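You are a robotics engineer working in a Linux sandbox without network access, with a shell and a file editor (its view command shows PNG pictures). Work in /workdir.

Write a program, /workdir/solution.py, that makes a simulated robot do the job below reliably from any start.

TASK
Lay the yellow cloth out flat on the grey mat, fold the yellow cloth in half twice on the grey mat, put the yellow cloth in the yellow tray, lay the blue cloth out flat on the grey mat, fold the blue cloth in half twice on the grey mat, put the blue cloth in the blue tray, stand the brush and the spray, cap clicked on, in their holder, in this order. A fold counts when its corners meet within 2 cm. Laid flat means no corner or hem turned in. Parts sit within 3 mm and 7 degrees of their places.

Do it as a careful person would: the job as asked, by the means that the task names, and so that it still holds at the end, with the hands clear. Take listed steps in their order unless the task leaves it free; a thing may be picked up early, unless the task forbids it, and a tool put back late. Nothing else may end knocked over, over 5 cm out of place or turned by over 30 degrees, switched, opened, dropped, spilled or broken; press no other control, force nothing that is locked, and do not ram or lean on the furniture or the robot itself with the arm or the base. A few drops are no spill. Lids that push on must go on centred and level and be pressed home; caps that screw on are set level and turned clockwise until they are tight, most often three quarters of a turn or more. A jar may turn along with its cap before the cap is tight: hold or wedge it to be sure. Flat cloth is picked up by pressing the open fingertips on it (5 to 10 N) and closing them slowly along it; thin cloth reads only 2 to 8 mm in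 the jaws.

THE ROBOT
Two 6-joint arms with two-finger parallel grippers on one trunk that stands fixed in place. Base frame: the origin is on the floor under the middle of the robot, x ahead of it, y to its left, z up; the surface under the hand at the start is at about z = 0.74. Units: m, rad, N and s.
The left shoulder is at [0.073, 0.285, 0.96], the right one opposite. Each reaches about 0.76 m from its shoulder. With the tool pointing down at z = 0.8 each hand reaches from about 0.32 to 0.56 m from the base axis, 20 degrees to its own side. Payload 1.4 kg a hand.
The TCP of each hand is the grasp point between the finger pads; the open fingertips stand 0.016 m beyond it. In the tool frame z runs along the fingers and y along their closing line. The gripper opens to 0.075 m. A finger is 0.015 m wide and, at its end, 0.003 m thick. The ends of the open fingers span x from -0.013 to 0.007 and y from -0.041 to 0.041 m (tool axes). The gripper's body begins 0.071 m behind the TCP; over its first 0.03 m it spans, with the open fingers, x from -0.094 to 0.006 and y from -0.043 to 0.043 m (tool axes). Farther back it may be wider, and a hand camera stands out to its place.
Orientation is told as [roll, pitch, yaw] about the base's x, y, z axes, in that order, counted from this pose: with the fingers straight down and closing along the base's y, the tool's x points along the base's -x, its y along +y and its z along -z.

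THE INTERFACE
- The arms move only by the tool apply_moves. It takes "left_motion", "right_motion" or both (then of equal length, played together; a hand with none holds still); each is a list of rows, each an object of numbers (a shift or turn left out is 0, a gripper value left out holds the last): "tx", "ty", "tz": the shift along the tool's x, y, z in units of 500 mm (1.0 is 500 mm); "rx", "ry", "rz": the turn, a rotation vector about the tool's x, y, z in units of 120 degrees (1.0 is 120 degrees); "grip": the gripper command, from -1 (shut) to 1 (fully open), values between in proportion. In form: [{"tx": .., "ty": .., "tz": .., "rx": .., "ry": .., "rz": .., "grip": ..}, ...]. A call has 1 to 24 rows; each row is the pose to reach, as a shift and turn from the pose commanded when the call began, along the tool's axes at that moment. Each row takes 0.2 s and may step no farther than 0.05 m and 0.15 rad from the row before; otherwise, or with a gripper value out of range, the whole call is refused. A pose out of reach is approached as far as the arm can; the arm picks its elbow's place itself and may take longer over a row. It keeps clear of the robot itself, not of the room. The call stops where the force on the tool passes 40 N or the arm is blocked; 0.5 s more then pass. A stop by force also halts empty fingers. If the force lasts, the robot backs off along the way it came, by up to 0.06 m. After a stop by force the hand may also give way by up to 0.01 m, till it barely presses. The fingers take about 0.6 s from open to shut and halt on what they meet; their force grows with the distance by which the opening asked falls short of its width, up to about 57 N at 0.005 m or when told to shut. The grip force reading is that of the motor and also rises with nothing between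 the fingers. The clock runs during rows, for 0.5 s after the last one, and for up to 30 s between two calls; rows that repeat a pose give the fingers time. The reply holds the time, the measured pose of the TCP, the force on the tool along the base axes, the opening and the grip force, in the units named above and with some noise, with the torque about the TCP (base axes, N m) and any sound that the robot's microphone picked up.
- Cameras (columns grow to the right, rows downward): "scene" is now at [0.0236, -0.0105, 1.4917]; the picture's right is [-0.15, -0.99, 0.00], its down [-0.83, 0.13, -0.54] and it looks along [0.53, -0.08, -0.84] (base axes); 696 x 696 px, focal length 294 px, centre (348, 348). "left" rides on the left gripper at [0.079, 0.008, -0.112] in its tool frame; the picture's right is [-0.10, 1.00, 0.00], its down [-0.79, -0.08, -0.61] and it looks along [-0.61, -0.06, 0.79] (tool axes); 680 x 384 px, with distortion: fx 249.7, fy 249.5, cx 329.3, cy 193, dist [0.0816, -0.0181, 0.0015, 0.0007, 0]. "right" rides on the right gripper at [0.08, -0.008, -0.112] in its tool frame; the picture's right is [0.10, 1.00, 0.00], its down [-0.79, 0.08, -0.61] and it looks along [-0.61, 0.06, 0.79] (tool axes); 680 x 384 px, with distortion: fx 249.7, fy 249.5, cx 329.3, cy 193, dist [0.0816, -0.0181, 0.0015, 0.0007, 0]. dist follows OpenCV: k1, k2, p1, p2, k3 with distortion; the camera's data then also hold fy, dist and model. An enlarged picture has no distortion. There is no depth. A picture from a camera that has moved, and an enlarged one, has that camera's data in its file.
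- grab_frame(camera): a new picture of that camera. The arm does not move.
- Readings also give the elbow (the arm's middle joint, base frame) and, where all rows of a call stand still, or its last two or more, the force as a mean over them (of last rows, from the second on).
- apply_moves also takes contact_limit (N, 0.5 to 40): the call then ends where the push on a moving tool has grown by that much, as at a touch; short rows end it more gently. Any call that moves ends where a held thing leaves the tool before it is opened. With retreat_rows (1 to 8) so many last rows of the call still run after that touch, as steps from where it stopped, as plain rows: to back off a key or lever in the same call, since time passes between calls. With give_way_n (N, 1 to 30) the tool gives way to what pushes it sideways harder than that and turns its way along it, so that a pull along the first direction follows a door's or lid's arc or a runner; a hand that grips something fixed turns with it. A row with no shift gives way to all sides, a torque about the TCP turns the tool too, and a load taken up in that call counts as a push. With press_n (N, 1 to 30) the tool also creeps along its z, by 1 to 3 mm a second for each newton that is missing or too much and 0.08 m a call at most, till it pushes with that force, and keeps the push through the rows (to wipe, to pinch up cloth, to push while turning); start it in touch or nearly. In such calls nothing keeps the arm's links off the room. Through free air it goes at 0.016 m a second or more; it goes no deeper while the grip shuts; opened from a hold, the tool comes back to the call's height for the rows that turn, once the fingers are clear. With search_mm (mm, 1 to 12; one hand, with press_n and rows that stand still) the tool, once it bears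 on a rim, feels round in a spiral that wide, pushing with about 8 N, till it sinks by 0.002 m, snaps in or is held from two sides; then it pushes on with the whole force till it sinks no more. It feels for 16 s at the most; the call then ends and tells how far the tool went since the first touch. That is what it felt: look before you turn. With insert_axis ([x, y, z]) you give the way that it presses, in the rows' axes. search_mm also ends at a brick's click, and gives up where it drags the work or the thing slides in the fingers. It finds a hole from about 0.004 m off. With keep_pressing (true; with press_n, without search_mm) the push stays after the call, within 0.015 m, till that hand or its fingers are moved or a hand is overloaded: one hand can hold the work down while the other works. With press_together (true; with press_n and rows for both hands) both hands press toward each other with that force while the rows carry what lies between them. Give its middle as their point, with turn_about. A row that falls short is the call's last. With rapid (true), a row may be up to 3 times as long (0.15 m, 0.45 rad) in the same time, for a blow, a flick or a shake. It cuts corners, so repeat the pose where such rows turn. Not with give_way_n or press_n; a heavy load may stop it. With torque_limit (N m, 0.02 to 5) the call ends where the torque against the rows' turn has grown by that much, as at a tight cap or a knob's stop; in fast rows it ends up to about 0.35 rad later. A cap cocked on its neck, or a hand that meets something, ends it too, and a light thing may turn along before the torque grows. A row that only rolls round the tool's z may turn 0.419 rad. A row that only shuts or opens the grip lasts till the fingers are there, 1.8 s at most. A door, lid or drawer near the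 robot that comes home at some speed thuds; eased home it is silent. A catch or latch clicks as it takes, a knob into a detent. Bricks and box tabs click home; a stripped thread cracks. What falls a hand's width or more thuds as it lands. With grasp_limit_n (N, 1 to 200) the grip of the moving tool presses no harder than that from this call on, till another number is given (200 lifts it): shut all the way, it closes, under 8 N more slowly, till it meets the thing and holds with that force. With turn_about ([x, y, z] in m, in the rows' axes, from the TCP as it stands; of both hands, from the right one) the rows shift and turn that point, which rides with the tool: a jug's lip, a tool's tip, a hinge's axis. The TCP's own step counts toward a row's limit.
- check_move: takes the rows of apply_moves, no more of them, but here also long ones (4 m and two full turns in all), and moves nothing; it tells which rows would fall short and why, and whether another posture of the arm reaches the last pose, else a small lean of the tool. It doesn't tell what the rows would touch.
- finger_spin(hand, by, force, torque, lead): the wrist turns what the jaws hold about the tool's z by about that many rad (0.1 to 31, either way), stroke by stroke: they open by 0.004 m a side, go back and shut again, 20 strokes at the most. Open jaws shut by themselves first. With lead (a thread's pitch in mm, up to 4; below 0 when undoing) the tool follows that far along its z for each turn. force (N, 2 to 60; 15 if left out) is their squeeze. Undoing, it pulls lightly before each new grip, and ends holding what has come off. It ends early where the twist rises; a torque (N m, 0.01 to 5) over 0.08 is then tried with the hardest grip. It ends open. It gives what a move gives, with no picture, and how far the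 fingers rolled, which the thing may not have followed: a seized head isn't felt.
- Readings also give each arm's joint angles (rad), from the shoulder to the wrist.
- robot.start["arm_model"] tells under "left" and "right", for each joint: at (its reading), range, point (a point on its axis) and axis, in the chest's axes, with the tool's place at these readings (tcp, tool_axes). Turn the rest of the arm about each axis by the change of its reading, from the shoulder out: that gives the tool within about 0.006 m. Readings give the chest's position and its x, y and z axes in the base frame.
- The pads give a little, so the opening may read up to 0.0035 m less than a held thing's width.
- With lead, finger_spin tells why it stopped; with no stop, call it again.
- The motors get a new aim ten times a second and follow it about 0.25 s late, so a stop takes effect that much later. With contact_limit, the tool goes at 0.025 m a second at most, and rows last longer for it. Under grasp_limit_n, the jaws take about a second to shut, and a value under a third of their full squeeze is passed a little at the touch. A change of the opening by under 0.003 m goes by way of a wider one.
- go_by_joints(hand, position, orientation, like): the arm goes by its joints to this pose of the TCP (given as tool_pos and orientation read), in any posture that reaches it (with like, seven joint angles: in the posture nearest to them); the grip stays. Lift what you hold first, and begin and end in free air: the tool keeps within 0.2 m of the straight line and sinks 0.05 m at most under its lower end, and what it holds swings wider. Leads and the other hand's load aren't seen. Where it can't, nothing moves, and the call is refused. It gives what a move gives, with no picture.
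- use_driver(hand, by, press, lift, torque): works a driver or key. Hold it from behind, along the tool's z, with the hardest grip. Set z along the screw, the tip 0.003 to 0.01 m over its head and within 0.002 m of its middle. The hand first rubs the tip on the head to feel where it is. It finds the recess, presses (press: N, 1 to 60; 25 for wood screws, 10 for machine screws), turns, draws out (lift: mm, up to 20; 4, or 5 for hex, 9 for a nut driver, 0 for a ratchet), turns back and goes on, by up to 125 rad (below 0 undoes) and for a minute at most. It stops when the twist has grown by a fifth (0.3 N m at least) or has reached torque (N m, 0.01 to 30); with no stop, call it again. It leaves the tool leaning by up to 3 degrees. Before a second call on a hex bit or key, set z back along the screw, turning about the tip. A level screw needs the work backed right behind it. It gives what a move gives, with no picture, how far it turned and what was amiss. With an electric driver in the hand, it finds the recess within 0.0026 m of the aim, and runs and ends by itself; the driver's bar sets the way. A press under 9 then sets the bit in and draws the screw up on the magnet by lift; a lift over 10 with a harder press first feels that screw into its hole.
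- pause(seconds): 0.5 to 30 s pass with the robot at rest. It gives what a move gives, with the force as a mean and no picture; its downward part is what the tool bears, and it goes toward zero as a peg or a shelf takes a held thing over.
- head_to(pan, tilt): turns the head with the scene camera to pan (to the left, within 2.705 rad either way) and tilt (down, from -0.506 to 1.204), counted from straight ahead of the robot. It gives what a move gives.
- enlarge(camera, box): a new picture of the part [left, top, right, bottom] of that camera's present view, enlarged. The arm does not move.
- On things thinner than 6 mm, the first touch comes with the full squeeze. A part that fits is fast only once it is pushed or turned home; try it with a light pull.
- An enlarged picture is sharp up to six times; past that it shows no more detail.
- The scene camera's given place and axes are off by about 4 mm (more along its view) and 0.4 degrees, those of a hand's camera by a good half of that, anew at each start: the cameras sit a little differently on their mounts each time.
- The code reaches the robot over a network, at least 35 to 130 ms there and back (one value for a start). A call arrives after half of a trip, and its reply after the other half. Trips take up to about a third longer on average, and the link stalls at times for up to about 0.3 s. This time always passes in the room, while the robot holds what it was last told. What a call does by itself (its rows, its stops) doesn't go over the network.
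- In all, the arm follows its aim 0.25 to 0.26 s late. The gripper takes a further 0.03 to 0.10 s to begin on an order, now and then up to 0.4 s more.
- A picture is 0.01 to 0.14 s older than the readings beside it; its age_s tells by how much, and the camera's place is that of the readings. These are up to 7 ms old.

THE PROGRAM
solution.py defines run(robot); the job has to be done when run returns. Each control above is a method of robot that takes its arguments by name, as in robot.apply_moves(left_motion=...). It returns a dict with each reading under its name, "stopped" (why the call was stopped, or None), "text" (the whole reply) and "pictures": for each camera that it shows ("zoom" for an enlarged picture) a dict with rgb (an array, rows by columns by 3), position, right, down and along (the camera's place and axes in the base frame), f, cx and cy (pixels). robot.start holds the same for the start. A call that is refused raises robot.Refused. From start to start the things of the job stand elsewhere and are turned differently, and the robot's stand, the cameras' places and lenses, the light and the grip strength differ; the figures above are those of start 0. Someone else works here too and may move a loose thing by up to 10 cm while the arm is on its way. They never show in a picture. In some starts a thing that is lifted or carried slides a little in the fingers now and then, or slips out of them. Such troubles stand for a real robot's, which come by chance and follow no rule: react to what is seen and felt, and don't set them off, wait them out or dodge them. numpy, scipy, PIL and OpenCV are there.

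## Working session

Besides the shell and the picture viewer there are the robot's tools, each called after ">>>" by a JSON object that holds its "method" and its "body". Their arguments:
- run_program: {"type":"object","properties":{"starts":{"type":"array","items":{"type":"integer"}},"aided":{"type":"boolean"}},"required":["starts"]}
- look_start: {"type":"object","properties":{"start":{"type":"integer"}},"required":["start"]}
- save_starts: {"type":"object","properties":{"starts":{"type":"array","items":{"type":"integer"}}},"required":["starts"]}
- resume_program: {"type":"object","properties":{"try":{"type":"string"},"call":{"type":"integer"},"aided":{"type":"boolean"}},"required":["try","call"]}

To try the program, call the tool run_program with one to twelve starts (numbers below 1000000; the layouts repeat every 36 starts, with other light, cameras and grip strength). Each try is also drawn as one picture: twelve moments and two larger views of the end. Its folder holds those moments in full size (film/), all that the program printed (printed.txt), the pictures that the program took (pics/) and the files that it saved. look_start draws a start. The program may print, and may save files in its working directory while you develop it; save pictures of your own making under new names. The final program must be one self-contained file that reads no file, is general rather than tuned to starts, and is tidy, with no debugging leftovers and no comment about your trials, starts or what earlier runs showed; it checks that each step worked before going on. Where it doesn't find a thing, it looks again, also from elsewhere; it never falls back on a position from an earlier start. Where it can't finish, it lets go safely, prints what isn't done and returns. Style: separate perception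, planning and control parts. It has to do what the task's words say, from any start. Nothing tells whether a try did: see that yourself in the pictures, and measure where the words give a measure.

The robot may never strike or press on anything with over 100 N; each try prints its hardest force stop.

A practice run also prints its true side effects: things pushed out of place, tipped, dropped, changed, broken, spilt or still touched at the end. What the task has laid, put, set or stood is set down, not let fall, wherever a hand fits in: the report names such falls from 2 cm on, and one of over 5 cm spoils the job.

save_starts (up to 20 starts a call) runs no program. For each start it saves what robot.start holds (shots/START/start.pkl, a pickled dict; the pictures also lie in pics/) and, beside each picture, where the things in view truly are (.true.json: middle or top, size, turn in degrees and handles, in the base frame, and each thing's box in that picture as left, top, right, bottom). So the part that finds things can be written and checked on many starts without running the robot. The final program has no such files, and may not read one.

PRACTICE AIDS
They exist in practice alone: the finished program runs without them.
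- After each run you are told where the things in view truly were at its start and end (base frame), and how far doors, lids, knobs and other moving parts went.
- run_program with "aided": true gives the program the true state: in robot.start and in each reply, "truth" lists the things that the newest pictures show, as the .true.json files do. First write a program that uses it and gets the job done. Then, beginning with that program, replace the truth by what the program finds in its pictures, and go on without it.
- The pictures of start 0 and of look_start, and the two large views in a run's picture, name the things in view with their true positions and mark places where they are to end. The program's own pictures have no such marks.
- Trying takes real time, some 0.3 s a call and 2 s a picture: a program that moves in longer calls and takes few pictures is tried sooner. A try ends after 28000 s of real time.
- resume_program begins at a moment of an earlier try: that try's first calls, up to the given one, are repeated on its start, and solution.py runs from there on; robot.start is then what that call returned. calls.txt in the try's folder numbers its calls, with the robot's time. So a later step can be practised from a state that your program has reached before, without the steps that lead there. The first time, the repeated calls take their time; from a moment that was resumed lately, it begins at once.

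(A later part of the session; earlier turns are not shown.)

```bash
cd /workdir; cat src/45_clothplan.py
```

```text
# ----------------------------------------------------------------------------
# Planning: spreading, folding and stowing a cloth
# ----------------------------------------------------------------------------

HEM_INSET, HEM_DEPTH = 0.009, 0.0385  # of a pinch at a hem's end: from the side hem, and from the hem itself
TAUT = 0.012  # how much farther apart than the hem is long the soft arms are told to go
DRAG_HEIGHT, LIFT_HEIGHT, STOW_HEIGHT = 0.055, 0.27, 0.05
STOW_ROLL = 0.03  # lowers the finger that slides along the mat
SPREAD_ROLL = 0.1
UNHOOK = (0.09, 0.06)
FOLD_INSET = 0.014
ANGLES = [60, 70, 80, 120, 110, 100, 50, 90]
TRAILS = [0.0]  # the fingers' tilt against the way of a fold, which draws its lower layer out straight
RAMPS = (1.0, 0.55)  # shares of the full run-up for a shallow touchdown


@dataclass
class Carry:
    """A pinch by one or both hands, and the way they then go."""
    pinches: dict
    way: list  # poses per hand, step by step
    onward: np.ndarray  # the direction in which the cloth is laid down


@dataclass
class Hang(Carry):
    """A carry with the cloth taut between the hands; its way down is planned once the gap between them is known."""
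    yaws: dict
    end: np.ndarray  # where the middle between the hands ends
    length: float  # of the cloth below the hands
    gap: float  # between the hands
    ramp: float  # how much of the run-up for a shallow touchdown there is room for

    def stations(self, gap):
        """The way down: the tail meets the table at a shallow angle, so that it is drawn out and not tucked under."""
        steps = [(self.length + 0.03 + 0.06 * self.ramp, self.length + 0.035),
                 (self.length + 0.02 + 0.055 * self.ramp, self.length + 0.006),
                 (self.length + 0.005 * self.ramp, self.length - 0.022), (0.075, 0.06)]
        return [(self.end - self.onward * short, height, gap, 0.0, 0.0) for short, height in steps]


@dataclass
class Slide:
    """Shut fingertips that press on the cloth and shift it."""
    pinches: dict
    shifts: dict


def pair_way(room, stations, yaws, leans):
    """Both hands' poses along stations of (middle, height, gap, turn, forward tilt), or None."""
    way = []
    for middle, height, gap, turn, tilt in stations:
        points = {hand: at(middle + SIDE[hand] * gap / 2 * along(np.pi / 2 + turn), height) for hand in HANDS}
        holds = pair_of_holds(room, points, {hand: yaws[hand] + turn for hand in HANDS},
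                              {hand: leans[hand] * along(yaws[hand] + turn) + tilt * along(turn) for hand in HANDS})
        if holds is None:
            return None
        way.append({hand: hold.pose() for hand, hold in holds.items()})
    halfway = ({hand: a[hand].towards(b[hand], 0.5) for hand in HANDS} for a, b in zip(way, way[1:]))
    return way if all(map(room.apart, halfway)) else None


def rising(start, end, count=3):
    """Stations from one to the other that gain their height and their gap early."""
    return [tuple(a + (min(1.0, 1.5 * share) if k in (1, 2) else share) * (b - a) for k, (a, b) in enumerate(zip(start, end)))
            for share in np.linspace(0, 1, count + 1)]


def station_of(pinches, height):
    across = pinches["left"].place - pinches["right"].place
    return (pinches["left"].place + pinches["right"].place) / 2, height, norm(across), wrap(heading(across) - np.pi / 2), 0.0


def flat_places(mat):
    """Where a flat cloth is best laid: on the mat, or else near it."""
    y = np.clip(0.0, mat.middle[1] - 0.012, mat.middle[1] + 0.012)
    return [np.array([mat.middle[0] + x, y]) for x in (-0.005, -0.02, 0.012, -0.035, 0.03, 0.055, -0.06, 0.08)]


def hem_pinches(room, cloth, hem, way):
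    """Pinches at the hem's ends, for laying it away from the robot (way 1) or toward it (-1), and their cost; or None."""
    ends, ways = (dict(zip(HANDS, pair[::-int(way)])) for pair in (hem.ends, hem.ways))
    if abs(wrap(heading(ends["left"] - ends["right"]) - np.pi / 2)) > 1.75:
        return None
    options = {}
    for hand in HANDS:
        best, inward = heading(ways[hand]), way * SIDE[hand] * -left_of(ways[hand])
        target = ends[hand] + HEM_INSET * ways[hand] + HEM_DEPTH * inward
        options[hand] = pinch_options(room, hand, cloth, target, best + np.add.outer([0, np.pi], [-0.5, -0.25, 0, 0.25, 0.5]).ravel(),
                                      lambda yaw: 8 * wrap(yaw - best, np.pi) ** 2 + 1.7 * (np.cos(yaw - best) < 0), NARROW_OPENING)
    pair = pair_of_pinches(room, options)
    return pair and (*pair, {hand: wrap(pair[1][hand].yaw - heading(ways[hand]) - SIDE[hand] * np.pi / 2) for hand in HANDS})


def spreading(room, hand, inner, yaw, onward):
    """Ways to open the jaws on the table while the inner finger stays at this place."""
    anchor = -np.sign(left_of(along(yaw)) @ onward)
    end = inner - anchor * PINCH_OPENING / 2 * left_of(along(yaw))
    rows = leaning_pinches(room, hand, [inner - 0.035 * onward, end], yaw, anchor=anchor, roll=anchor * SPREAD_ROLL)
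    return [row[-1] for row in rows if abs(row[-1].yaw - yaw) < 1e-6]


def plan_laying(room, hang, gap):
    """The way down with this gap between the hands, and the pinches that are undone at its end; or None."""
    spreads = [spreading(room, hand, hang.end + [0, SIDE[hand] * gap / 2], hang.yaws[hand], hang.onward) for hand in HANDS]
    spread = next((dict(zip(HANDS, pair)) for pair in itertools.product(*spreads)
                   if room.apart({hand: pinch.pose(0, 0) for hand, pinch in zip(HANDS, pair)})), None)
    way = spread and pair_way(room, hang.stations(gap), hang.yaws, {hand: spread[hand].lean for hand in HANDS})
    return way and (way, spread)


def plan_hang(room, cloth, hem):
    """Lift the cloth by the ends of this hem and lay it down on the mat. Returns the cost and the plan, or None."""
    plans, length = [], CLOTH_SIDE - HEM_DEPTH - NARROW_OPENING / 2
    gap = min(CLOTH_SIDE, hem.length + 0.04) - 2 * HEM_INSET
    for way in (1.0, -1.0):
        pair = hem_pinches(room, cloth, hem, way)
        for ramp, (rank, target) in itertools.product(RAMPS, enumerate(flat_places(room.mat))) if pair else ():
            cost, pinches, yaws = pair
            onward, start = np.array([way, 0.0]), station_of(pinches, 0.04)
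            hang = Hang(pinches, [], onward, yaws, target + onward * (length - CLOTH_SIDE / 2), length, gap, ramp)
            laying = plan_laying(room, hang, gap)
            hang.way = laying and pair_way(room, rising(start, hang.stations(gap + TAUT)[0]), yaws,
                                           {hand: laying[1][hand].lean for hand in HANDS})
            if hang.way:
                plans.append((cost + 0.1 * rank + 2 * (1 - ramp) + 0.3 * abs(start[3]), hang))
                break
    return min(plans, key=lambda plan: plan[0], default=None)


def span_way(room, hang, gap):
    """The way down, with this gap, for a cloth that is not held by a hem; or None."""
    return pair_way(room, hang.stations(gap) + [(hang.end, 0.012, gap, 0.0, 0.0)], hang.yaws, dict.fromkeys(HANDS, 0.1))


def plan_span(room, cloth, tips):
    """Lift a tangled cloth by two far tips, draw it taut between them and lay it down; or None."""
    places = sorted((cloth.within(tip, 0.036) for tip in tips), key=lambda place: -place[1])
    options = {}
    for hand, place, other in zip(HANDS, places, places[::-1]):
        turns = (0.0, 0.4, -0.4, 0.8, -0.8, 1.2, -1.2, np.pi)
        options[hand] = sorted(((abs(turn) + 2 * (pinch.lean - 0.1) ** 2, pinch) for turn in turns
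                                for pinch, in leaning_pinches(room, hand, [place], heading(other - place) + turn)),
                               key=lambda option: option[0])
    pair = pair_of_pinches(room, options)
    for target, way in itertools.product(flat_places(room.mat), (1.0, -1.0)) if pair else ():
        start, onward = station_of(pair[1], 0.04), np.array([way, 0.0])
        yaws = {hand: pinch.yaw - start[3] for hand, pinch in pair[1].items()}
        hang = Hang(pair[1], [], onward, yaws, target + 0.06 * onward, 0.175, start[2], 0.5)
        hang.way = span_way(room, hang, hang.gap) and pair_way(room, rising(start, hang.stations(hang.gap)[0]), yaws,
                                                               dict.fromkeys(HANDS, 0.1))
        if hang.way:
            return hang
    return None


def plan_drag(room, hand, cloth, corner, end, height):
    """Draw the cloth by a corner to this place, at first so high; or None."""
    onward, best = unit(end - corner.place), heading(corner.inward) + np.pi / 2
    turn = wrap(heading(onward) - heading(-corner.inward))
    options = pinch_options(room, hand, cloth, corner.place,
                            [best + more + half for more in (-0.6, -0.3, 0, 0.3, 0.6) for half in (0, np.pi)],
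                            lambda yaw: 2 * wrap(yaw - best, np.pi) ** 2, NARROW_OPENING)
    for _, pinch in options[:8]:
        route = [(pinch.place, DRAG_HEIGHT, 0.0), (end - 0.02 * onward, DRAG_HEIGHT, turn), (end, 0.012, turn)]
        if height > DRAG_HEIGHT:
            route[1:1] = [(end - onward * (height - 0.04), height, turn), (end - onward * (height - 0.08), height - 0.06, turn)]
        holds = [reachable_hold(room, hand, at(place, z), pinch.yaw + more) for place, z, more in route]
        if all(holds) and all(room.way_in({hand: pose}) is not None for pose in (pinch.pose(0.04), holds[-1].pose())):
            return Carry({hand: pinch}, [{hand: pose} for pose in (pinch.pose(0.03), *(hold.pose() for hold in holds))], onward)
    return None


def plan_unhook(room, cloth, tray):
    """Lift the cloth straight up beside a tray that it lies on, and set it down nearer to the mat; or None."""
    hand, rim = "left" if tray.middle[1] > room.mat.middle[1] else "right", contact(cloth, tray)
    away = unit(turned(np.sign(tray.offset(rim)) * (abs(tray.offset(rim)) > 0.9 * abs(tray.offset(rim)).max()), tray.yaw))
    onward, bearing = unit(0.5 * away + unit(room.mat.place([-0.06, 0.0]) - rim)), azimuth(room, hand, rim)
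    height, length = UNHOOK
    options = pinch_options(room, hand, cloth, rim + 0.025 * away, bearing + np.arange(-1.6, 1.7, 0.4), lambda yaw: 0.2 * abs(yaw - bearing))
    for _, pinch in options[:8]:
        route = [(pinch.place, height), (pinch.place + (length - 0.02) * onward, height), (pinch.place + length * onward, 0.02)]
        holds = [reachable_hold(room, hand, at(place, z), pinch.yaw) for place, z in route]
        if all(holds) and all(room.way_in({hand: pose}) is not None for pose in (pinch.pose(0.04), holds[-1].pose())):
            return Carry({hand: pinch}, [{hand: hold.pose()} for hold in holds], onward)
    return None


def sweeps(cloth, end, things):
    """Whether the cloth would be drawn over one of these places on its way."""
    hull = cv2.convexHull(np.vstack([cloth.outline[::5], end]).astype(np.float32))
    return any(cv2.pointPolygonTest(hull, (float(x), float(y)), True) > -0.008 for x, y in things)


def plan_opening_drag(room, cloth, things, height, shunned):
    """The drag onto the mat that is likeliest to open the cloth, rather not by a corner at the shunned places; or None."""
    options = []
    for corner in cloth.corners:
        merit = 0.5 * corner.quality + 0.2 * (2.2 - corner.angle) - sum(norm(corner.place - place) < 0.04 for place in shunned)
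        for offset in itertools.product(np.arange(-0.12, 0.13, 0.04), repeat=2):
            end = room.mat.place(offset)
            way = unit(end - corner.place)
            if norm(end - corner.place) > 0.08 and corner.angle < 2.3:
                fitness = 1.5 * abs(way[1]) if height > DRAG_HEIGHT else unit(corner.place - cloth.middle) @ way
                cost = 6 * norm(end - 0.17 * way - room.mat.middle) - fitness - merit
                options.append((cost + sweeps(cloth, end, things), corner, end))
    tried = []
    for _, corner, end in sorted(options, key=lambda option: option[0]):
        for hand in sorted(HANDS, key=lambda hand: -SIDE[hand] * (corner.place[1] + end[1] / 2)):
            base = room.arms[hand].base[:2]
            if max(norm(end - base), norm(corner.place - base) - 0.04) < 0.6 and tried.count((corner.index, hand)) < 4:
                tried.append((corner.index, hand))
                plan = plan_drag(room, hand, cloth, corner, end, height)
                if plan:
                    return plan
    return None


def plan_slide(room, spots, shifts):
    """Both hands' fingertips on these two spots, to go on by these shifts; or None."""
    plans = []
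    for order in ((0, 1), (1, 0)):
        if spots[order[0]][1] < spots[order[1]][1] - 0.06:
            continue
        options = {hand: [] for hand in HANDS}
        for (hand, k), turn in itertools.product(zip(HANDS, order), (0, -0.5, 0.5, -1.0, 1.0)):
            yaw = azimuth(room, hand, spots[k]) + turn
            place = spots[k] + 0.004 * along(yaw)
            options[hand] += [(2 * (pinch.lean - 0.15) ** 2 + 0.2 * abs(turn), pinch) for pinch, _ in
                              leaning_pinches(room, hand, [place, place + shifts[k]], yaw, opening=0.0) if pinch.lean > 0.05]
        pair = pair_of_pinches(room, {hand: sorted(found, key=lambda option: option[0]) for hand, found in options.items()})
        moves = {hand: shifts[k] for hand, k in zip(HANDS, order)}
        if pair and room.apart({hand: pinch.pose().moved(np.r_[moves[hand], 0.0]) for hand, pinch in pair[1].items()}):
            plans.append((pair[0], Slide(pair[1], moves)))
    return min(plans, key=lambda plan: plan[0])[1] if plans else None


def spot_within(cloth, start, way):
    """The first place from start along this way that has room for a fingertip on the cloth."""
    places = start + np.outer(np.arange(-0.01, 0.09, 0.001), way)
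    return places[(cloth.grid.look_up(cloth.depth, places) > 0.008).argmax()]


def plan_stretch(room, cloth, quad):
    """Pin one end of the shortest side and pull at the other, nearer to the pleat, to draw that out; or None."""
    k = int(quad.lengths.argmin())
    a, b, beyond_b, beyond_a = np.roll(quad.corners, -k, 0)
    shares = np.linspace(0.08, 0.92, 40)
    lines = np.array([a + s * (b - a) + t * (beyond_a - a) for s in shares for t in (0.08, 0.16, 0.24, 0.32)])
    creases = cloth.grid.look_up(cloth.creases, lines).reshape(len(shares), -1).mean(1) ** 2
    if creases @ shares > 0.5 * creases.sum():
        a, b, beyond_a, beyond_b = b, a, beyond_b, beyond_a
    for pulled, pinned in ((0.05, 0.05), (0.05, 0.25), (0.25, 0.25), (0.25, 0.5), (0.5, 0.5), (0.05, 0.6), (0.25, 0.9)):
        start, opposite, pin = a + pulled * (beyond_a - a), b + pulled * (beyond_b - b), b + pinned * (beyond_b - b)
        way, missing = unit(start - opposite), CLOTH_SIDE - norm(start - opposite)
        for back in (0.0, 0.06) if missing > 0.003 else ():
            spots = [spot_within(cloth, start, -way), spot_within(cloth, pin + (0.012 + back) * way, way)]
            plan = plan_slide(room, spots, [(missing + 0.006) * way, np.zeros(2)])
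            if plan:
                return plan
    return None


def plan_corner_pull(room, cloth, quad, k):
    """Pin the cloth and pull a rumpled corner out along the diagonal; or None."""
    start, way = quad.corners[k], quad.inward(k)
    pull = -(min(quad.corner_gaps[k], 0.03) + 0.006) * way
    plans = (plan_slide(room, [spot_within(cloth, start, way), start + far * turned(way, angle)], [pull, np.zeros(2)])
             for far, angle in ((0.25, 0.0), (0.18, 0.0), (0.2, 0.45), (0.2, -0.45)))
    return next(filter(None, plans), None)


def plan_corner_lift(room, cloth, quad, k):
    """A pinch that raises a corner off the mat, so that a tip which is turned under falls open; or None."""
    options, outer = [], quad.corners[k] + (max(quad.corner_gaps[k], 0.014) + 0.026) * quad.inward(k)
    for hand, half, turn in itertools.product(HANDS, (1, -1), (0.0, 0.35, -0.35)):
        way = turned(quad.inward(k), turn)
        place = outer + PINCH_OPENING / 2 * way
        options += [(abs(wrap(pinch.yaw - azimuth(room, hand, place))) + 2 * abs(pinch.lean - 0.1) + 4 * abs(turn), hand, pinch)
                    for _, pinch in leaning_pinches(room, hand, [place + PINCH_OPENING / 2 * way, place],
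                                                    heading(way) - half * np.pi / 2, anchor=half)]
    plans = ({hand: pinch} for _, hand, pinch in sorted(options, key=lambda option: option[0])[:6]
             if room.way_in({hand: pinch.pose(0.04)}) is not None)
    return next(plans, None)


def skew_of(quad, mat):
    return wrap(heading(quad.midpoints[0] - quad.midpoints[2]) - mat.yaw, np.pi / 2)


def plan_shift(room, cloth, quad):
    """Draw the spread cloth toward the mat's middle, and square with it, by the two corners that lead; or None."""
    way = flat_places(room.mat)[0] - quad.middle
    k = quad.facing(way)
    ends = [(quad.corners[j], quad.inward(j)) for j in (k, (k + 1) % 4)]
    for share, inset in itertools.product((1.0, 0.5), (0.0, 0.2)):
        shift, turn = share * unit(way) * min(norm(way), 0.09), -share * np.clip(skew_of(quad, room.mat), -0.3, 0.3)
        spots = [spot_within(cloth, corner + inset * (other - corner), inward) for (corner, inward), (other, _) in zip(ends, ends[::-1])]
        plan = plan_slide(room, spots, [quad.middle + shift + turned(spot - quad.middle, turn) - spot for spot in spots])
        if plan:
            return plan
    return None


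def fold_pinches(room, ends):
    """Pinches that close across the line between these ends, and their cost; or None."""
    inset = FOLD_INSET * unit(ends[0] - ends[1])
    places = sorted([ends[0] - inset, ends[1] + inset], key=lambda place: -place[1])
    options = {hand: sorted(((2 * (pinch.lean - 0.15) ** 2, pinch) for pinch, in
                             leaning_pinches(room, hand, [place], heading(other - place), opening=NARROW_OPENING)),
                            key=lambda option: option[0])
               for hand, place, other in zip(HANDS, places, places[::-1])}
    return pair_of_pinches(room, options)


def plan_fold(room, pinches, target, onward, ramp, trail=0.0):
    """Lift a cloth double by pinches on its middle line and lay it down with its middle at target; or None."""
    start, pleat = station_of(pinches, 0.03), NARROW_OPENING / 2
    gap, turn = start[2] + 0.003, start[3] + wrap(heading(onward) - start[3], np.pi)
    length = CLOTH_SIDE / 2 - pleat
    end = target + onward * (length - CLOTH_SIDE / 4)
    steps = [(length + 0.11 * ramp, length + 0.02, 0.0), (length + 0.015 + 0.05 * ramp, length + 0.003, 0.3),
             (length + 0.02, length - 0.015, 0.6), (length / 2 + 0.03, length / 2, 1.0), (0.055, 0.03, 1.0), (0.016, 0.026, 1.0), (0.0, 0.009, 1.0),
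             (-0.004, 0.013, 1.0), (-pleat - 0.008, 0.014, 1.0)]  # the open jaws topple the pleat, clear of the upper layer
    stations = [(end - onward * short, height, gap, turn, -share * trail * onward @ along(turn)) for short, height, share in steps]
    yaws, leans = ({hand: value(pinch) for hand, pinch in pinches.items()}
                   for value in (lambda pinch: pinch.yaw - start[3], lambda pinch: pinch.lean))
    way = (pair_way(room, stations[:1], yaws, leans) and pair_way(room, stations[-1:], yaws, leans)
           and pair_way(room, rising((start[0], length + 0.025, gap, start[3], 0.0), stations[0], 2) + stations[1:], yaws, leans))
    return way and Carry(pinches, [{hand: pinch.pose(0.03) for hand, pinch in pinches.items()}] + way, onward)


def trail_of(plan):
    """How far the fingers of the more upright hand trail as a fold is set down."""
    return [round(float(np.arcsin(-pose.R[:2, 2] @ plan.onward)), 2) for pose in plan.way[-3].values()]


def fold_places(mat, onward, length):
    """Places on the mat for the middle of a folded cloth, so long, whose fold leads onward; the best in reach first."""
    free = MAT_HALF - 0.012 - CLOTH_SIDE * abs(onward) / 4 - length * abs(onward[::-1]) / 2
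    places = [mat.place(free * share) for share in itertools.product((-1, -0.5, 0, 0.5, 1), repeat=2)]
    return sorted(places, key=lambda place: norm(place - [0.42, 0.0]))


def plan_first_fold(room, quad, side):
    """Fold the flat cloth and lay it turned so that both hands can take it for the second fold; or None."""
    k = quad.facing(np.array([0.0, 1.0]))
    pair = fold_pinches(room, quad.midpoints[[k, k - 2]])
    for trail, way, ramp, angle in itertools.product(TRAILS, (side, -side), RAMPS, np.radians(ANGLES)) if pair else ():
        onward, places = along(way * angle), []
        for place in fold_places(room.mat, onward, CLOTH_SIDE):
            places += [place] * all(norm(place - other) > 0.017 for other in places)
        for target in places[:5]:
            plan = plan_fold(room, pair[1], target, onward, ramp, trail)
            second = target + np.outer([1, -1], onward) * CLOTH_SIDE / 4
            if plan and all(fold_pinches(room, second + [shift, 0]) for shift in (0.008, -0.008)):
                return plan
    return None


def plan_second_fold(room, spine, hem, tray):
    """Fold the once-folded cloth across, and lay it so that it can be drawn to the tray by its closed corner; or None."""
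    pair = fold_pinches(room, [spine, hem])
    side, closed = np.sign(tray.middle[1] - room.mat.middle[1]), np.sign(spine[1] - hem[1]) * np.pi / 4
    for ramp, angle in itertools.product(RAMPS, side * np.radians([45, 60, 25, 10, -10]) - closed) if pair else ():
        outward = along(angle + closed)
        places = fold_places(room.mat, along(angle), CLOTH_SIDE / 2)
        for target in sorted(places, key=lambda place: norm(place - room.mat.place([-0.04, 0.05 * side]))):
            plan = plan_fold(room, pair[1], target, along(angle), ramp)
            if plan and plan_stow(room, target + (CLOTH_SIDE / 8 ** 0.5 + 0.008) * outward, -outward, tray):
                return plan
    return None


def plan_stow(room, corner, inward, tray):
    """Gather the folded cloth's closed corner from outside, and draw it over the rim and along the tray's diagonal; or None."""
    hand = "left" if tray.middle[1] > room.mat.middle[1] else "right"
    onward = max((unit(turned(c, tray.yaw)) for c in SQUARE), key=lambda way: way @ unit(tray.middle - corner - 0.1 * inward))
    held, turn = PINCH_OPENING - 0.008, wrap(heading(onward) - heading(-inward))
    end = tray.middle + onward * (CLOTH_SIDE / 8 ** 0.5 - held + 0.01)
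    yaws = heading(inward) + np.array([1, -1]) * np.pi / 2
    for yaw in sorted(yaws, key=lambda yaw: abs(wrap(yaw - azimuth(room, hand, corner)))):
        anchor = np.sign(left_of(along(yaw)) @ inward)
        place = corner + (held - PINCH_OPENING / 2) * inward + 0.002 * along(yaw)
        for pinch, in leaning_pinches(room, hand, [place], yaw, anchor=anchor, roll=anchor * STOW_ROLL)[:3]:
            start = pinch.pose(0.03, 0.0).tip[:2]
            route = [(start - 0.015 * inward, STOW_HEIGHT, 0.0), (end - 0.17 * onward, STOW_HEIGHT, turn),
                     (end - 0.08 * onward, STOW_HEIGHT, turn), (end - 0.015 * onward, 0.034, turn), (end, TRAY_FLOOR + 0.008, turn)]
            if (start - route[1][0]) @ onward > 0:
                del route[1]
            holds = [reachable_hold(room, hand, at(place, z), pinch.yaw + more) for place, z, more in route]
            if all(holds) and room.way_in({hand: pinch.pose(0.04)}) is not None:
                return Carry({hand: pinch}, [{hand: hold.pose()} for hold in holds], onward)
    return None
```

```bash
cd /workdir; cat src/70_clothhands.py src/80_clothjob.py
```

```text
# ----------------------------------------------------------------------------
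# Control: pinching, carrying and smoothing cloth
# ----------------------------------------------------------------------------

class ClothHands(Hands):
    """Carries out the plans for a cloth. Each ends with the hands parked, and tells whether the cloth was handled."""

    EMPTY = 0.0005  # the most that jaws read which have shut on nothing
    SMOOTHING, TOP_LAYER, ALL_LAYERS = 4.0, 7.0, 23.0  # how hard the fingertips press
    SHUT, OPEN = np.linspace(1, 0, 10)[1:], np.linspace(0, 1, 9)[1:]
    SWEEP, TOP = 0.014, 0.02

    def __init__(self, motion, cameras, room, colour, undisturbed):
        super().__init__(motion, cameras, room)
        self.colour, self.undisturbed = colour, undisturbed

    def reach(self, pinches):
        """Whether the hands have got above these pinches, with the cloth still lying as it was seen."""
        return self.approach({hand: pinch.pose(0.04) for hand, pinch in pinches.items()},
                             {hand: pinch.opening for hand, pinch in pinches.items()}) and self.undisturbed()

    def land(self, poses, force):
        above = {hand: pose.moved(0.008 * UP) for hand, pose in poses.items()}
        self.motion.move(by_hand([above]), speed=0.15)
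        self.motion.settle(above, reach=0.002, turn=0.008, tries=2)
        leads = self.motion.press(poses, force)
        DBG(' landed', force, STATE(self.motion, poses), 'miss', [((self.motion.pose(h).tip - p.tip)[:2] * 1e3).round(1).tolist() for h, p in poses.items()])
        return leads

    def pressed_pose(self, hand, pose, lead):
        return self.motion.arms[hand].reading_for(pose).led(lead)

    def stroke(self, pinches, leads, floor, shares):
        """Take the pressed jaws through these shares of their opening. The hand trembles, so that the rows keep their pace."""
        step, rows = shares[1] - shares[0], {hand: [] for hand in pinches}
        for (hand, pinch), (k, share) in itertools.product(pinches.items(), enumerate(shares)):
            pose = self.pressed_pose(hand, pinch.pose(floor, pinch.opening * np.clip(share + step / 2, 0, 1)), leads[hand])
            shift = 0.001 * (k % 2) * along(pinch.yaw) - np.sign(step) * min(0.007, 0.0035 * (k + 1)) * pinch.drift
            rows[hand].append((pose.moved(np.r_[shift, 0.0]), pinch.opening * share))
        self.motion.play(rows, persist=True)

    def pinch(self, pinches, force=TOP_LAYER, floor=0.001, is_good=lambda hand: True):
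        """Whether each hand has got hold of the cloth. One that has not smooths it out again, and tries harder."""
        if not self.reach(pinches):
            return False
        missed, leads = pinches, {}
        for more in (0.0, 4.0, 8.0):
            leads.update(self.land({hand: pinch.pose(floor) for hand, pinch in missed.items()}, force + more))
            SNAP(self, missed, 'landed')
            self.stroke(missed, leads, floor, self.SHUT)
            DBG(' closed', STATE(self.motion, missed))
            SNAP(self, missed, 'closed')
            missed = {hand: pinch for hand, pinch in missed.items() if self.motion.width(hand) < self.EMPTY or not is_good(hand)}
            if not missed:
                return True
            self.stroke(missed if more < 8.0 else pinches, leads, floor, self.OPEN)
        return False

    def has_all_layers(self, hand, pinch):
        """Whether the cloth has been drawn in from both sides of the hand, with no layer left lying."""
        view = self.cameras.whole(hand)
        flaps = flap_lengths(view, self.colour, self.motion.pose(hand).tip[:2], pinch.yaw)
        DBG(' flaps', hand, (flaps * 1e3).round(), self.motion.pose(hand).tip[:2].round(4).tolist(), round(pinch.yaw, 3))
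        SAVE('flaps', view)
        return flaps.sum() < CLOTH_SIDE - 0.016 and np.ptp(flaps) < 0.017

    def carry(self, way, speed):
        self.motion.move(by_hand(way), speed=speed, persist=True)
        DBG(' carried', STATE(self.motion, way[0]))

    def gap(self):
        return norm(self.motion.pose("left").tip - self.motion.pose("right").tip)

    def let_go(self, poses, opening):
        self.motion.settle(poses, reach=0.004, turn=0.05, tries=1)
        SNAP(self, poses, 'down')
        self.motion.grip(dict.fromkeys(poses, opening))

    def spread(self, pinches, onward):
        """Set the held hem down, sweeping back so that it points outward, and open the jaws along the table."""
        motion, ahead, back = self.motion, np.r_[onward, 0.0], self.SWEEP + 0.009
        down = {hand: pinch.pose(0.001, 0.0).moved(-back * ahead) for hand, pinch in pinches.items()}
        top = {hand: pose.moved(self.TOP * UP + self.SWEEP * ahead) for hand, pose in down.items()}
        self.carry([{hand: pose.moved(0.006 * UP) for hand, pose in top.items()}], 0.12)
        motion.settle(top, reach=0.003, turn=0.015, tries=2)
        SNAP(self, pinches, 'top')
        low = {hand: pose.moved(0.004 * UP) for hand, pose in down.items()}
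        motion.move({hand: [pose.moved(-0.006 * ahead)] for hand, pose in low.items()}, speed=0.05, persist=True,
                    leads={hand: Pose(motion.lead(hand).p * UP, motion.lead(hand).R) for hand in pinches})
        motion.settle(low, reach=0.005, turn=0.012, tries=1)
        leads = {hand: Pose(lead.p + ahead * (0.005 - lead.p @ ahead), lead.R)
                 for hand, lead in motion.press(down, self.SMOOTHING).items()}
        DBG(' pressed', STATE(motion, pinches))
        SNAP(self, pinches, 'pressed')
        motion.play({hand: [(self.pressed_pose(hand, pinch.pose(0.001, pinch.opening * np.clip((k - 1) / 8, 0, 1)), leads[hand])
                             .moved(-back * ahead * max(0.0, 1 - (k + 1) / 4)), pinch.opening * np.clip((k - 2) / 8, 0, 1))
                            for k in range(11)] for hand, pinch in pinches.items()}, persist=True)
        DBG(' spread', STATE(motion, pinches), [round(1e3 * (p.pose(0.001).tip - motion.pose(h).tip) @ ahead) for h, p in pinches.items()])
        for _ in range(2):
            short = {hand: (pinch.pose(0.001).tip - motion.pose(hand).tip) @ ahead for hand, pinch in pinches.items()}
            if max(short.values()) > 0.004:
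                motion.play({hand: [(motion.command[hand].moved(share * (miss + 0.003) * ahead), motion.opening[hand]) for share in (0.5, 1.0)]
                             for hand, miss in short.items() if miss > 0.003}, persist=True)
                DBG(' extended', [round(1e3 * (p.pose(0.001).tip - motion.pose(h).tip) @ ahead) for h, p in pinches.items()])
        SNAP(self, pinches, 'spread')

    def hang(self, plan):
        held = self.pinch(plan.pinches)
        if held:
            self.carry(plan.way, 0.18)
            gap = min(plan.gap + 0.004, self.gap() - 0.002)
            DBG(' gap', round(gap, 3), round(plan.gap, 3))
            AIR(self)
            way, pinches = plan_laying(self.room, plan, gap) or plan_laying(self.room, plan, plan.gap)
            self.carry(way, 0.16)
            self.spread(pinches, plan.onward)
        self.park(plan.pinches, 0.05)
        return held

    def span(self, plan):
        held = self.pinch(plan.pinches)
        if held:
            self.carry(plan.way, 0.18)
            for gap in np.arange(plan.gap + 0.025, 0.34, 0.025):
                way = span_way(self.room, plan, gap)
                if way:
                    self.carry(way[:1], 0.15)
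                if not way or self.gap() < gap - 0.012:
                    break
            DBG(' gap', round(self.gap(), 3), round(plan.gap, 3))
            AIR(self)
            way = next(filter(None, (span_way(self.room, plan, gap) for gap in np.linspace(self.gap(), plan.gap, 3))))
            self.carry(way, 0.16)
            self.let_go(way[-1], 0.025)
        self.park(plan.pinches, 0.05)
        return held

    def lift(self, pinches):
        """Raise the pinched cloth a little, set it down again and smooth it out."""
        held = self.pinch(pinches)
        if held:
            pinches = {hand: pinch.undone(self.motion.pose(hand).tip[:2]) for hand, pinch in pinches.items()}
            self.carry([{hand: pinch.pose(0.024, 0.0) for hand, pinch in pinches.items()}], 0.08)
            SNAP(self, pinches, 'raised')
            leads = self.land({hand: pinch.pose(0.001, 0.0) for hand, pinch in pinches.items()}, self.SMOOTHING)
            self.stroke(pinches, leads, 0.001, self.OPEN)
            DBG(' reopened', STATE(self.motion, pinches), [p.place.round(3) for p in pinches.values()])
            SNAP(self, pinches, 'reopened')
        self.park(pinches, 0.05)
        return held

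    def drag(self, plan, speed=0.15, floor=0.001):
        held = self.pinch(plan.pinches, floor=floor)
        if held:
            self.carry(plan.way, speed)
            self.let_go(plan.way[-1], 0.025)
        self.park(plan.pinches, 0.05)
        return held

    def fold(self, plan, doubled):
        force, floor = (self.ALL_LAYERS, 0.002) if doubled else (self.TOP_LAYER, 0.001)
        held = self.pinch(plan.pinches, force, floor, lambda hand: self.has_all_layers(hand, plan.pinches[hand]))
        if held:
            self.carry(plan.way[:2], 0.11)  #DEV
            SNAP(self, plan.pinches, 'lifted')
            AIR(self)
            plan.way = plan.way[2:]  #DEV
            *down, clear, beyond = plan.way
            self.carry(down[:-2], 0.11); SNAP(self, plan.pinches, 'low'); down = down[-2:]  #DEV
            self.carry(down[:1], 0.11); SNAP(self, plan.pinches, 'dragged'); down = down[-1:]  #DEV
            self.carry(down, 0.11)
            self.let_go(down[-1], 0.018)
            self.carry([clear], 0.06)
            self.motion.settle(clear, reach=0.003, turn=0.05, tries=1)
            self.carry([beyond], 0.06)
            SNAP(self, plan.pinches, 'free')
        self.park(plan.pinches, 0.05)
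        return held

    def slide(self, plan):
        motion, reached = self.motion, self.reach(plan.pinches)
        if reached:
            poses = {hand: pinch.pose(0.001) for hand, pinch in plan.pinches.items()}
            self.land(poses, self.SMOOTHING)
            rows, count = {}, 4 + int(max(map(norm, plan.shifts.values())) / 0.008)
            for hand, pose in poses.items():
                arm, shift, start = motion.arms[hand], np.r_[plan.shifts[hand], 0.0], motion.command[hand]
                end = arm.overcoming(arm.reading_for(pose), arm.reading_for(pose.moved(shift)))
                end = end.led(arm.give(pose, self.SMOOTHING * (0.8 * unit(shift) - 1.5 * UP))) if shift.any() else start
                rows[hand] = [(start.towards(end, min(1.0, (k + 1) / count)), 0.0) for k in range(count + 1)]
            motion.play(rows, persist=True)
            DBG(' slid', STATE(motion, poses), [((motion.pose(h).tip - p.tip)[:2] * 1e3).round().tolist() for h, p in poses.items()], [(d * 1e3).round().tolist() for d in plan.shifts.values()])
            motion.move({hand: [motion.pose(hand).moved(0.012 * UP)] for hand in poses}, speed=0.1, persist=True)
        self.park(plan.pinches, 0.04)
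        return reached


# ----------------------------------------------------------------------------
# The job: one cloth
# ----------------------------------------------------------------------------

LOOSE, FLAT, HALVED, QUARTERED, STOWED = range(5)


class ClothJob:
    """Lays one cloth flat, folds it twice and puts it into its tray, looking at it after every action."""

    ACTIONS = 60
    STATES = ("is not laid flat", "is not folded", "is folded only once", "is not in its tray")
    GOOD_HEM, POOR_HEM = 0.4, -0.6

    def __init__(self, motion, cameras, room, colour, side):
        self.cameras, self.room, self.colour, self.side, self.trays = cameras, room, colour, side, room.trays
        self.hands = ClothHands(motion, cameras, room, colour, self.undisturbed)
        self.overview = self.tray = self.cloth = self.quad = None
        self.state = LOOSE
        self.spine = self.crease = None  # the directions in which the first and the second fold lie
        self.held = np.zeros(2)  # the direction of the edge last held, the longer the less it is worth holding again
        self.layings = []  # the ways in which the cloth has been laid down since it was last spread
        self.tried = Counter()  # remedies since it was last laid down
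        self.fresh, self.drawn_corners = True, []
        self.last = "heap"  #DEV

    def survey(self):
        return self.cameras.scene(self.room.mat.place([[-0.22, -0.2 * self.side], [0.26, 0.45 * self.side]]))

    def find_tray(self):
        self.overview = self.survey()
        if not (self.tray and tray_is_at(self.overview, self.colour, self.tray)):
            self.tray = find_tray(self.overview, self.colour) or self.cameras.glance(lambda view: find_tray(view, self.colour))
            if not self.tray:
                raise Failed(f"the {self.colour} tray was not found")
            self.room.things[self.colour + " tray"] = rim_balls(self.tray)
            self.trays[self.colour] = self.tray
            DBG(' TRAY', self.colour, self.room.mat.offset(self.tray.middle).round(3), np.degrees(self.tray.yaw).round())

    def look(self):
        self.find_tray()
        cloth = find_cloth(self.overview, self.colour, self.tray)
        if cloth is None and self.state != QUARTERED:
            cloth = self.cameras.glance(lambda view: find_cloth(view, self.colour, self.tray))
        self.cloth = cloth and (find_cloth(self.cameras.scene(cloth.outline[::10], 0.02, 0.02), self.colour, self.tray) or cloth)
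        self.quad = self.cloth and Quad(self.cloth)
        SEEN(self, self.last)  #DEV

    def undisturbed(self):
        now = self.survey()
        if has_moved(self.overview, now, self.colour): DBG(' DISTURBED'); SAVE('before', self.overview); SAVE('moved', now)  #DEV
        return not has_moved(self.overview, now, self.colour)

    def assess(self):
        """How far the job has got: a step on from before, as far as before, or back at the start."""
        cloth, quad, half = self.cloth, self.quad, CLOTH_SIDE / 2
        if cloth is None:
            if self.state != QUARTERED:
                raise Failed(f"the {self.colour} cloth was not found")
            SAVE('tray', self.cameras.scene(self.tray.middle, 0.11))
            return STOWED
        if self.state >= HALVED and self.crease is not None and is_folded(cloth, quad, self.crease, half, half):
            return QUARTERED
        if self.state >= FLAT and self.spine is not None and is_folded(cloth, quad, self.spine, CLOTH_SIDE, half):
            return HALVED
        return FLAT if is_flat(cloth, quad) and overhang(self.room.mat, cloth.outline) < 0.002 else LOOSE

    def remedy(self, key, most, planner, action, *arguments):
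        """Plan and do something that leaves the cloth lying, at most so many times. Returns whether it was tried."""
        plan = self.tried[planner, key] < most and planner(self.room, self.cloth, self.quad, *arguments)
        if plan:
            self.last = planner.__name__[5:]  #DEV
            self.tried[planner, key] += 1
            action(plan)
        return bool(plan)

    def shift(self):
        return self.remedy(None, 4, plan_shift, self.hands.slide)

    def stretch(self):
        """Draw a pleat out, as long as that makes the cloth larger."""
        return self.remedy(round(self.cloth.area / 0.002), 1, plan_stretch, self.hands.slide)

    def mend_corner(self):
        """Open a corner that is rumpled or turned in."""
        quad = self.quad
        for k in np.argsort(-quad.corner_gaps):
            key = tuple(quad.corners[k] > quad.middle)
            lift, pull = (plan_corner_lift, self.hands.lift, k), (plan_corner_pull, self.hands.slide, k)
            remedies = [(1, pull), (2, lift)] if quad.corner_gaps[k] > 0.022 else [(1, lift), (1, pull), (2, lift)]
            if self.cloth.sharpness(quad.corners[k]) <= SHARP and any(self.remedy(key, most, *way) for most, way in remedies):
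                return True
        return False

    def laid(self, how, held=(0.0, 0.0)):
        self.last = how  #DEV
        self.fresh = False
        self.layings.append(how)
        self.held = np.asarray(held)
        self.tried.clear()

    def hang(self, least, hems=None):
        """Hang the cloth by its likeliest hem, rather another than the last times. Returns whether one is good enough."""
        def repeats(hem):
            return max(0.0, norm(self.held) + 2 * self.held @ left_of(unit(hem.ends[0] - hem.ends[1]))) / 3

        best = None
        hems = hems or self.cloth.hems() + [self.quad.hem(k, self.cloth) for k in range(4) if self.cloth.area > SPREAD_AREA]
        for score, hem in sorted(((hem.score - 0.6 * repeats(hem), hem) for hem in hems), key=lambda pair: -pair[0])[:6]:
            if score < least or best and -3 * score > best[0]:
                break
            cost, plan = plan_hang(self.room, self.cloth, hem) or (np.inf, None)
            DBG(' hem', hem.ends.round(3).tolist(), round(score, 2), round(cost, 2), plan and (plan.onward[0], plan.ramp))
            if plan and (best is None or cost - 3 * score < best[0]):
                best = cost - 3 * score, plan, hem
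        if best:
            _, plan, hem = best
            if self.hands.hang(plan):
                self.laid("hang", plan.onward * (min(repeats(hem), 1.0) + 1))
            else:
                self.held = 2 * left_of(unit(hem.ends[0] - hem.ends[1]))
        return bool(best)

    def unhook(self):
        """Lift the cloth off a tray that it lies on, so that it does not tow that along. Returns whether it had to."""
        trays = [tray for tray in self.trays.values() if contact(self.cloth, tray) is not None]
        plan = trays and self.layings[-2:] != ["unhook"] * 2 and plan_unhook(self.room, self.cloth, trays[0])
        if plan:
            self.layings.append("unhook")
            self.last = "unhook"  #DEV
            DBG(' unhook', [p.place.round(3) for p in plan.pinches.values()], plan.onward.round(2))
            self.hands.drag(plan, 0.1)
        return bool(plan)

    def span(self):
        """Hang the cloth by two tips that lie far apart. Returns whether there was a way to."""
        pairs = [(norm(a.place - b.place) + 0.04 * (a.square + b.square), (a.place, b.place))
                 for a, b in itertools.combinations(self.cloth.corners, 2) if norm(a.place - b.place) > 0.17]
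        plans = (plan_span(self.room, self.cloth, tips) for _, tips in sorted(pairs, key=lambda pair: -pair[0])[:4])
        plan = next(filter(None, plans), None)
        if plan:
            self.laid("span")
            self.hands.span(plan)
        return bool(plan)

    def drag(self, height):
        """Draw the cloth onto the mat by a corner. Returns whether there was a way to."""
        things = [balls[0, :2] for name, balls in self.room.things.items() if name in (BRUSH.name, SPRAY.name, CAP.name)]
        plan = plan_opening_drag(self.room, self.cloth, things, height, self.drawn_corners[-2:])
        if plan:
            (hand, pinch), = plan.pinches.items()
            DBG(' drag', height, hand, pinch.place.round(3), plan.way[-1][hand].tip.round(3), len(plan.way))
            if self.hands.drag(plan):
                self.laid("drag")
                self.drawn_corners += [pinch.place, plan.way[-1][hand].tip[:2]]
            else:
                self.drawn_corners.append(pinch.place)
        return bool(plan)

    def smooth(self):
        """Do the next thing for a cloth that lies spread. Returns whether there is any."""
        self.layings.clear()
        beyond = overhang(self.room.mat, self.cloth.outline)
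        astray = beyond > 0.03 or beyond > 0.002 and abs(skew_of(self.quad, self.room.mat)) > 0.3
        return (astray and (self.hang(self.GOOD_HEM) or self.shift())
                or self.quad.lengths.min() < 0.243 and (self.stretch() or self.hang(self.GOOD_HEM))
                or self.mend_corner()
                or beyond >= 0.002 and is_flat(self.cloth, self.quad) and self.shift()
                or self.hang(self.POOR_HEM))

    def untangle(self):
        """Do the next thing for a cloth that lies in a heap or in several layers. Returns whether there is any."""
        wide = self.cloth.area > SPREAD_AREA
        if not wide and (self.unhook() or (self.fresh or norm(self.cloth.middle - self.room.mat.middle) > 0.17) and self.drag(DRAG_HEIGHT)):
            return True
        hangs = len(list(itertools.takewhile("hang".__eq__, reversed(self.layings))))
        others = [how for how in self.layings if how != "hang"]
        return (self.hang(self.POOR_HEM + 0.5 * hangs - 2.0 * wide - 0.4 * (self.layings[-1:] == ["span"]))
                or others[-1:] != ["span"] and self.span()
                or self.drag(LIFT_HEIGHT) or self.drag(DRAG_HEIGHT) or self.span() or self.hang(-np.inf))

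    def unfold(self):
        """Open a first fold that has gone wrong by its upper hem. Returns whether there is one."""
        return (self.layings[-1:] == ["fold"] and self.crease is None and self.spine is not None
                and self.hang(-np.inf, [self.quad.hem(self.quad.facing(-self.spine), self.cloth)]))

    def flatten(self):
        if not (self.unfold() or is_spread(self.cloth, self.quad) and self.smooth() or self.untangle()):
            raise Failed(f"the hands have no way to the {self.colour} cloth")
        self.spine = self.crease = None

    def halve(self):
        plan = plan_first_fold(self.room, self.quad, self.side)
        if not plan:
            return self.flatten()
        DBG(' fold1', np.degrees(heading(plan.onward)).round(), trail_of(plan), {h: (p.place.round(3).tolist(), round(float(p.lean), 1)) for h, p in plan.pinches.items()})
        if self.hands.fold(plan, doubled=False):
            self.laid("fold", 3 * plan.onward)
            self.last = "fold1"  #DEV
            self.spine = plan.onward

    def quarter(self):
        k = self.quad.facing(self.spine)
        spine, hem = self.quad.midpoints[[k, k - 2]]
        plan = plan_second_fold(self.room, spine, hem, self.tray)
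        if not plan:
            return self.flatten()
        DBG(' fold2', np.degrees(heading(plan.onward)).round(), 'spine', spine.round(3), {h: (p.place.round(3).tolist(), round(float(p.lean), 1)) for h, p in plan.pinches.items()})
        if self.hands.fold(plan, doubled=True):
            self.laid("fold", 3 * plan.onward)
            self.last = "fold2"  #DEV
            self.spine, self.crease = left_of(plan.onward) * np.sign(spine[1] - hem[1]), plan.onward

    def stow(self):
        k = int(np.argmax(self.quad.corners @ (self.spine + self.crease)))
        inward = self.quad.inward(k)
        corner = self.cloth.outline[(self.cloth.outline @ inward).argmin()]
        plan = plan_stow(self.room, corner, inward, self.tray)
        if not plan:
            return self.flatten()
        self.last = "stowed"  #DEV
        SAVE('empty', self.cameras.scene(self.tray.middle, 0.11))
        self.hands.drag(plan, 0.1, 0.003)

    def do(self):
        for _ in range(self.ACTIONS):
            self.look()
            self.state = self.assess()
            DBG('STATE', self.state)
            if self.state == STOWED:
                return
            DEV_HOOK(self)  #DEV
            (self.flatten, self.halve, self.quarter, self.stow)[self.state]()
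        raise Failed(f"the {self.colour} cloth {self.STATES[self.state]}")
```

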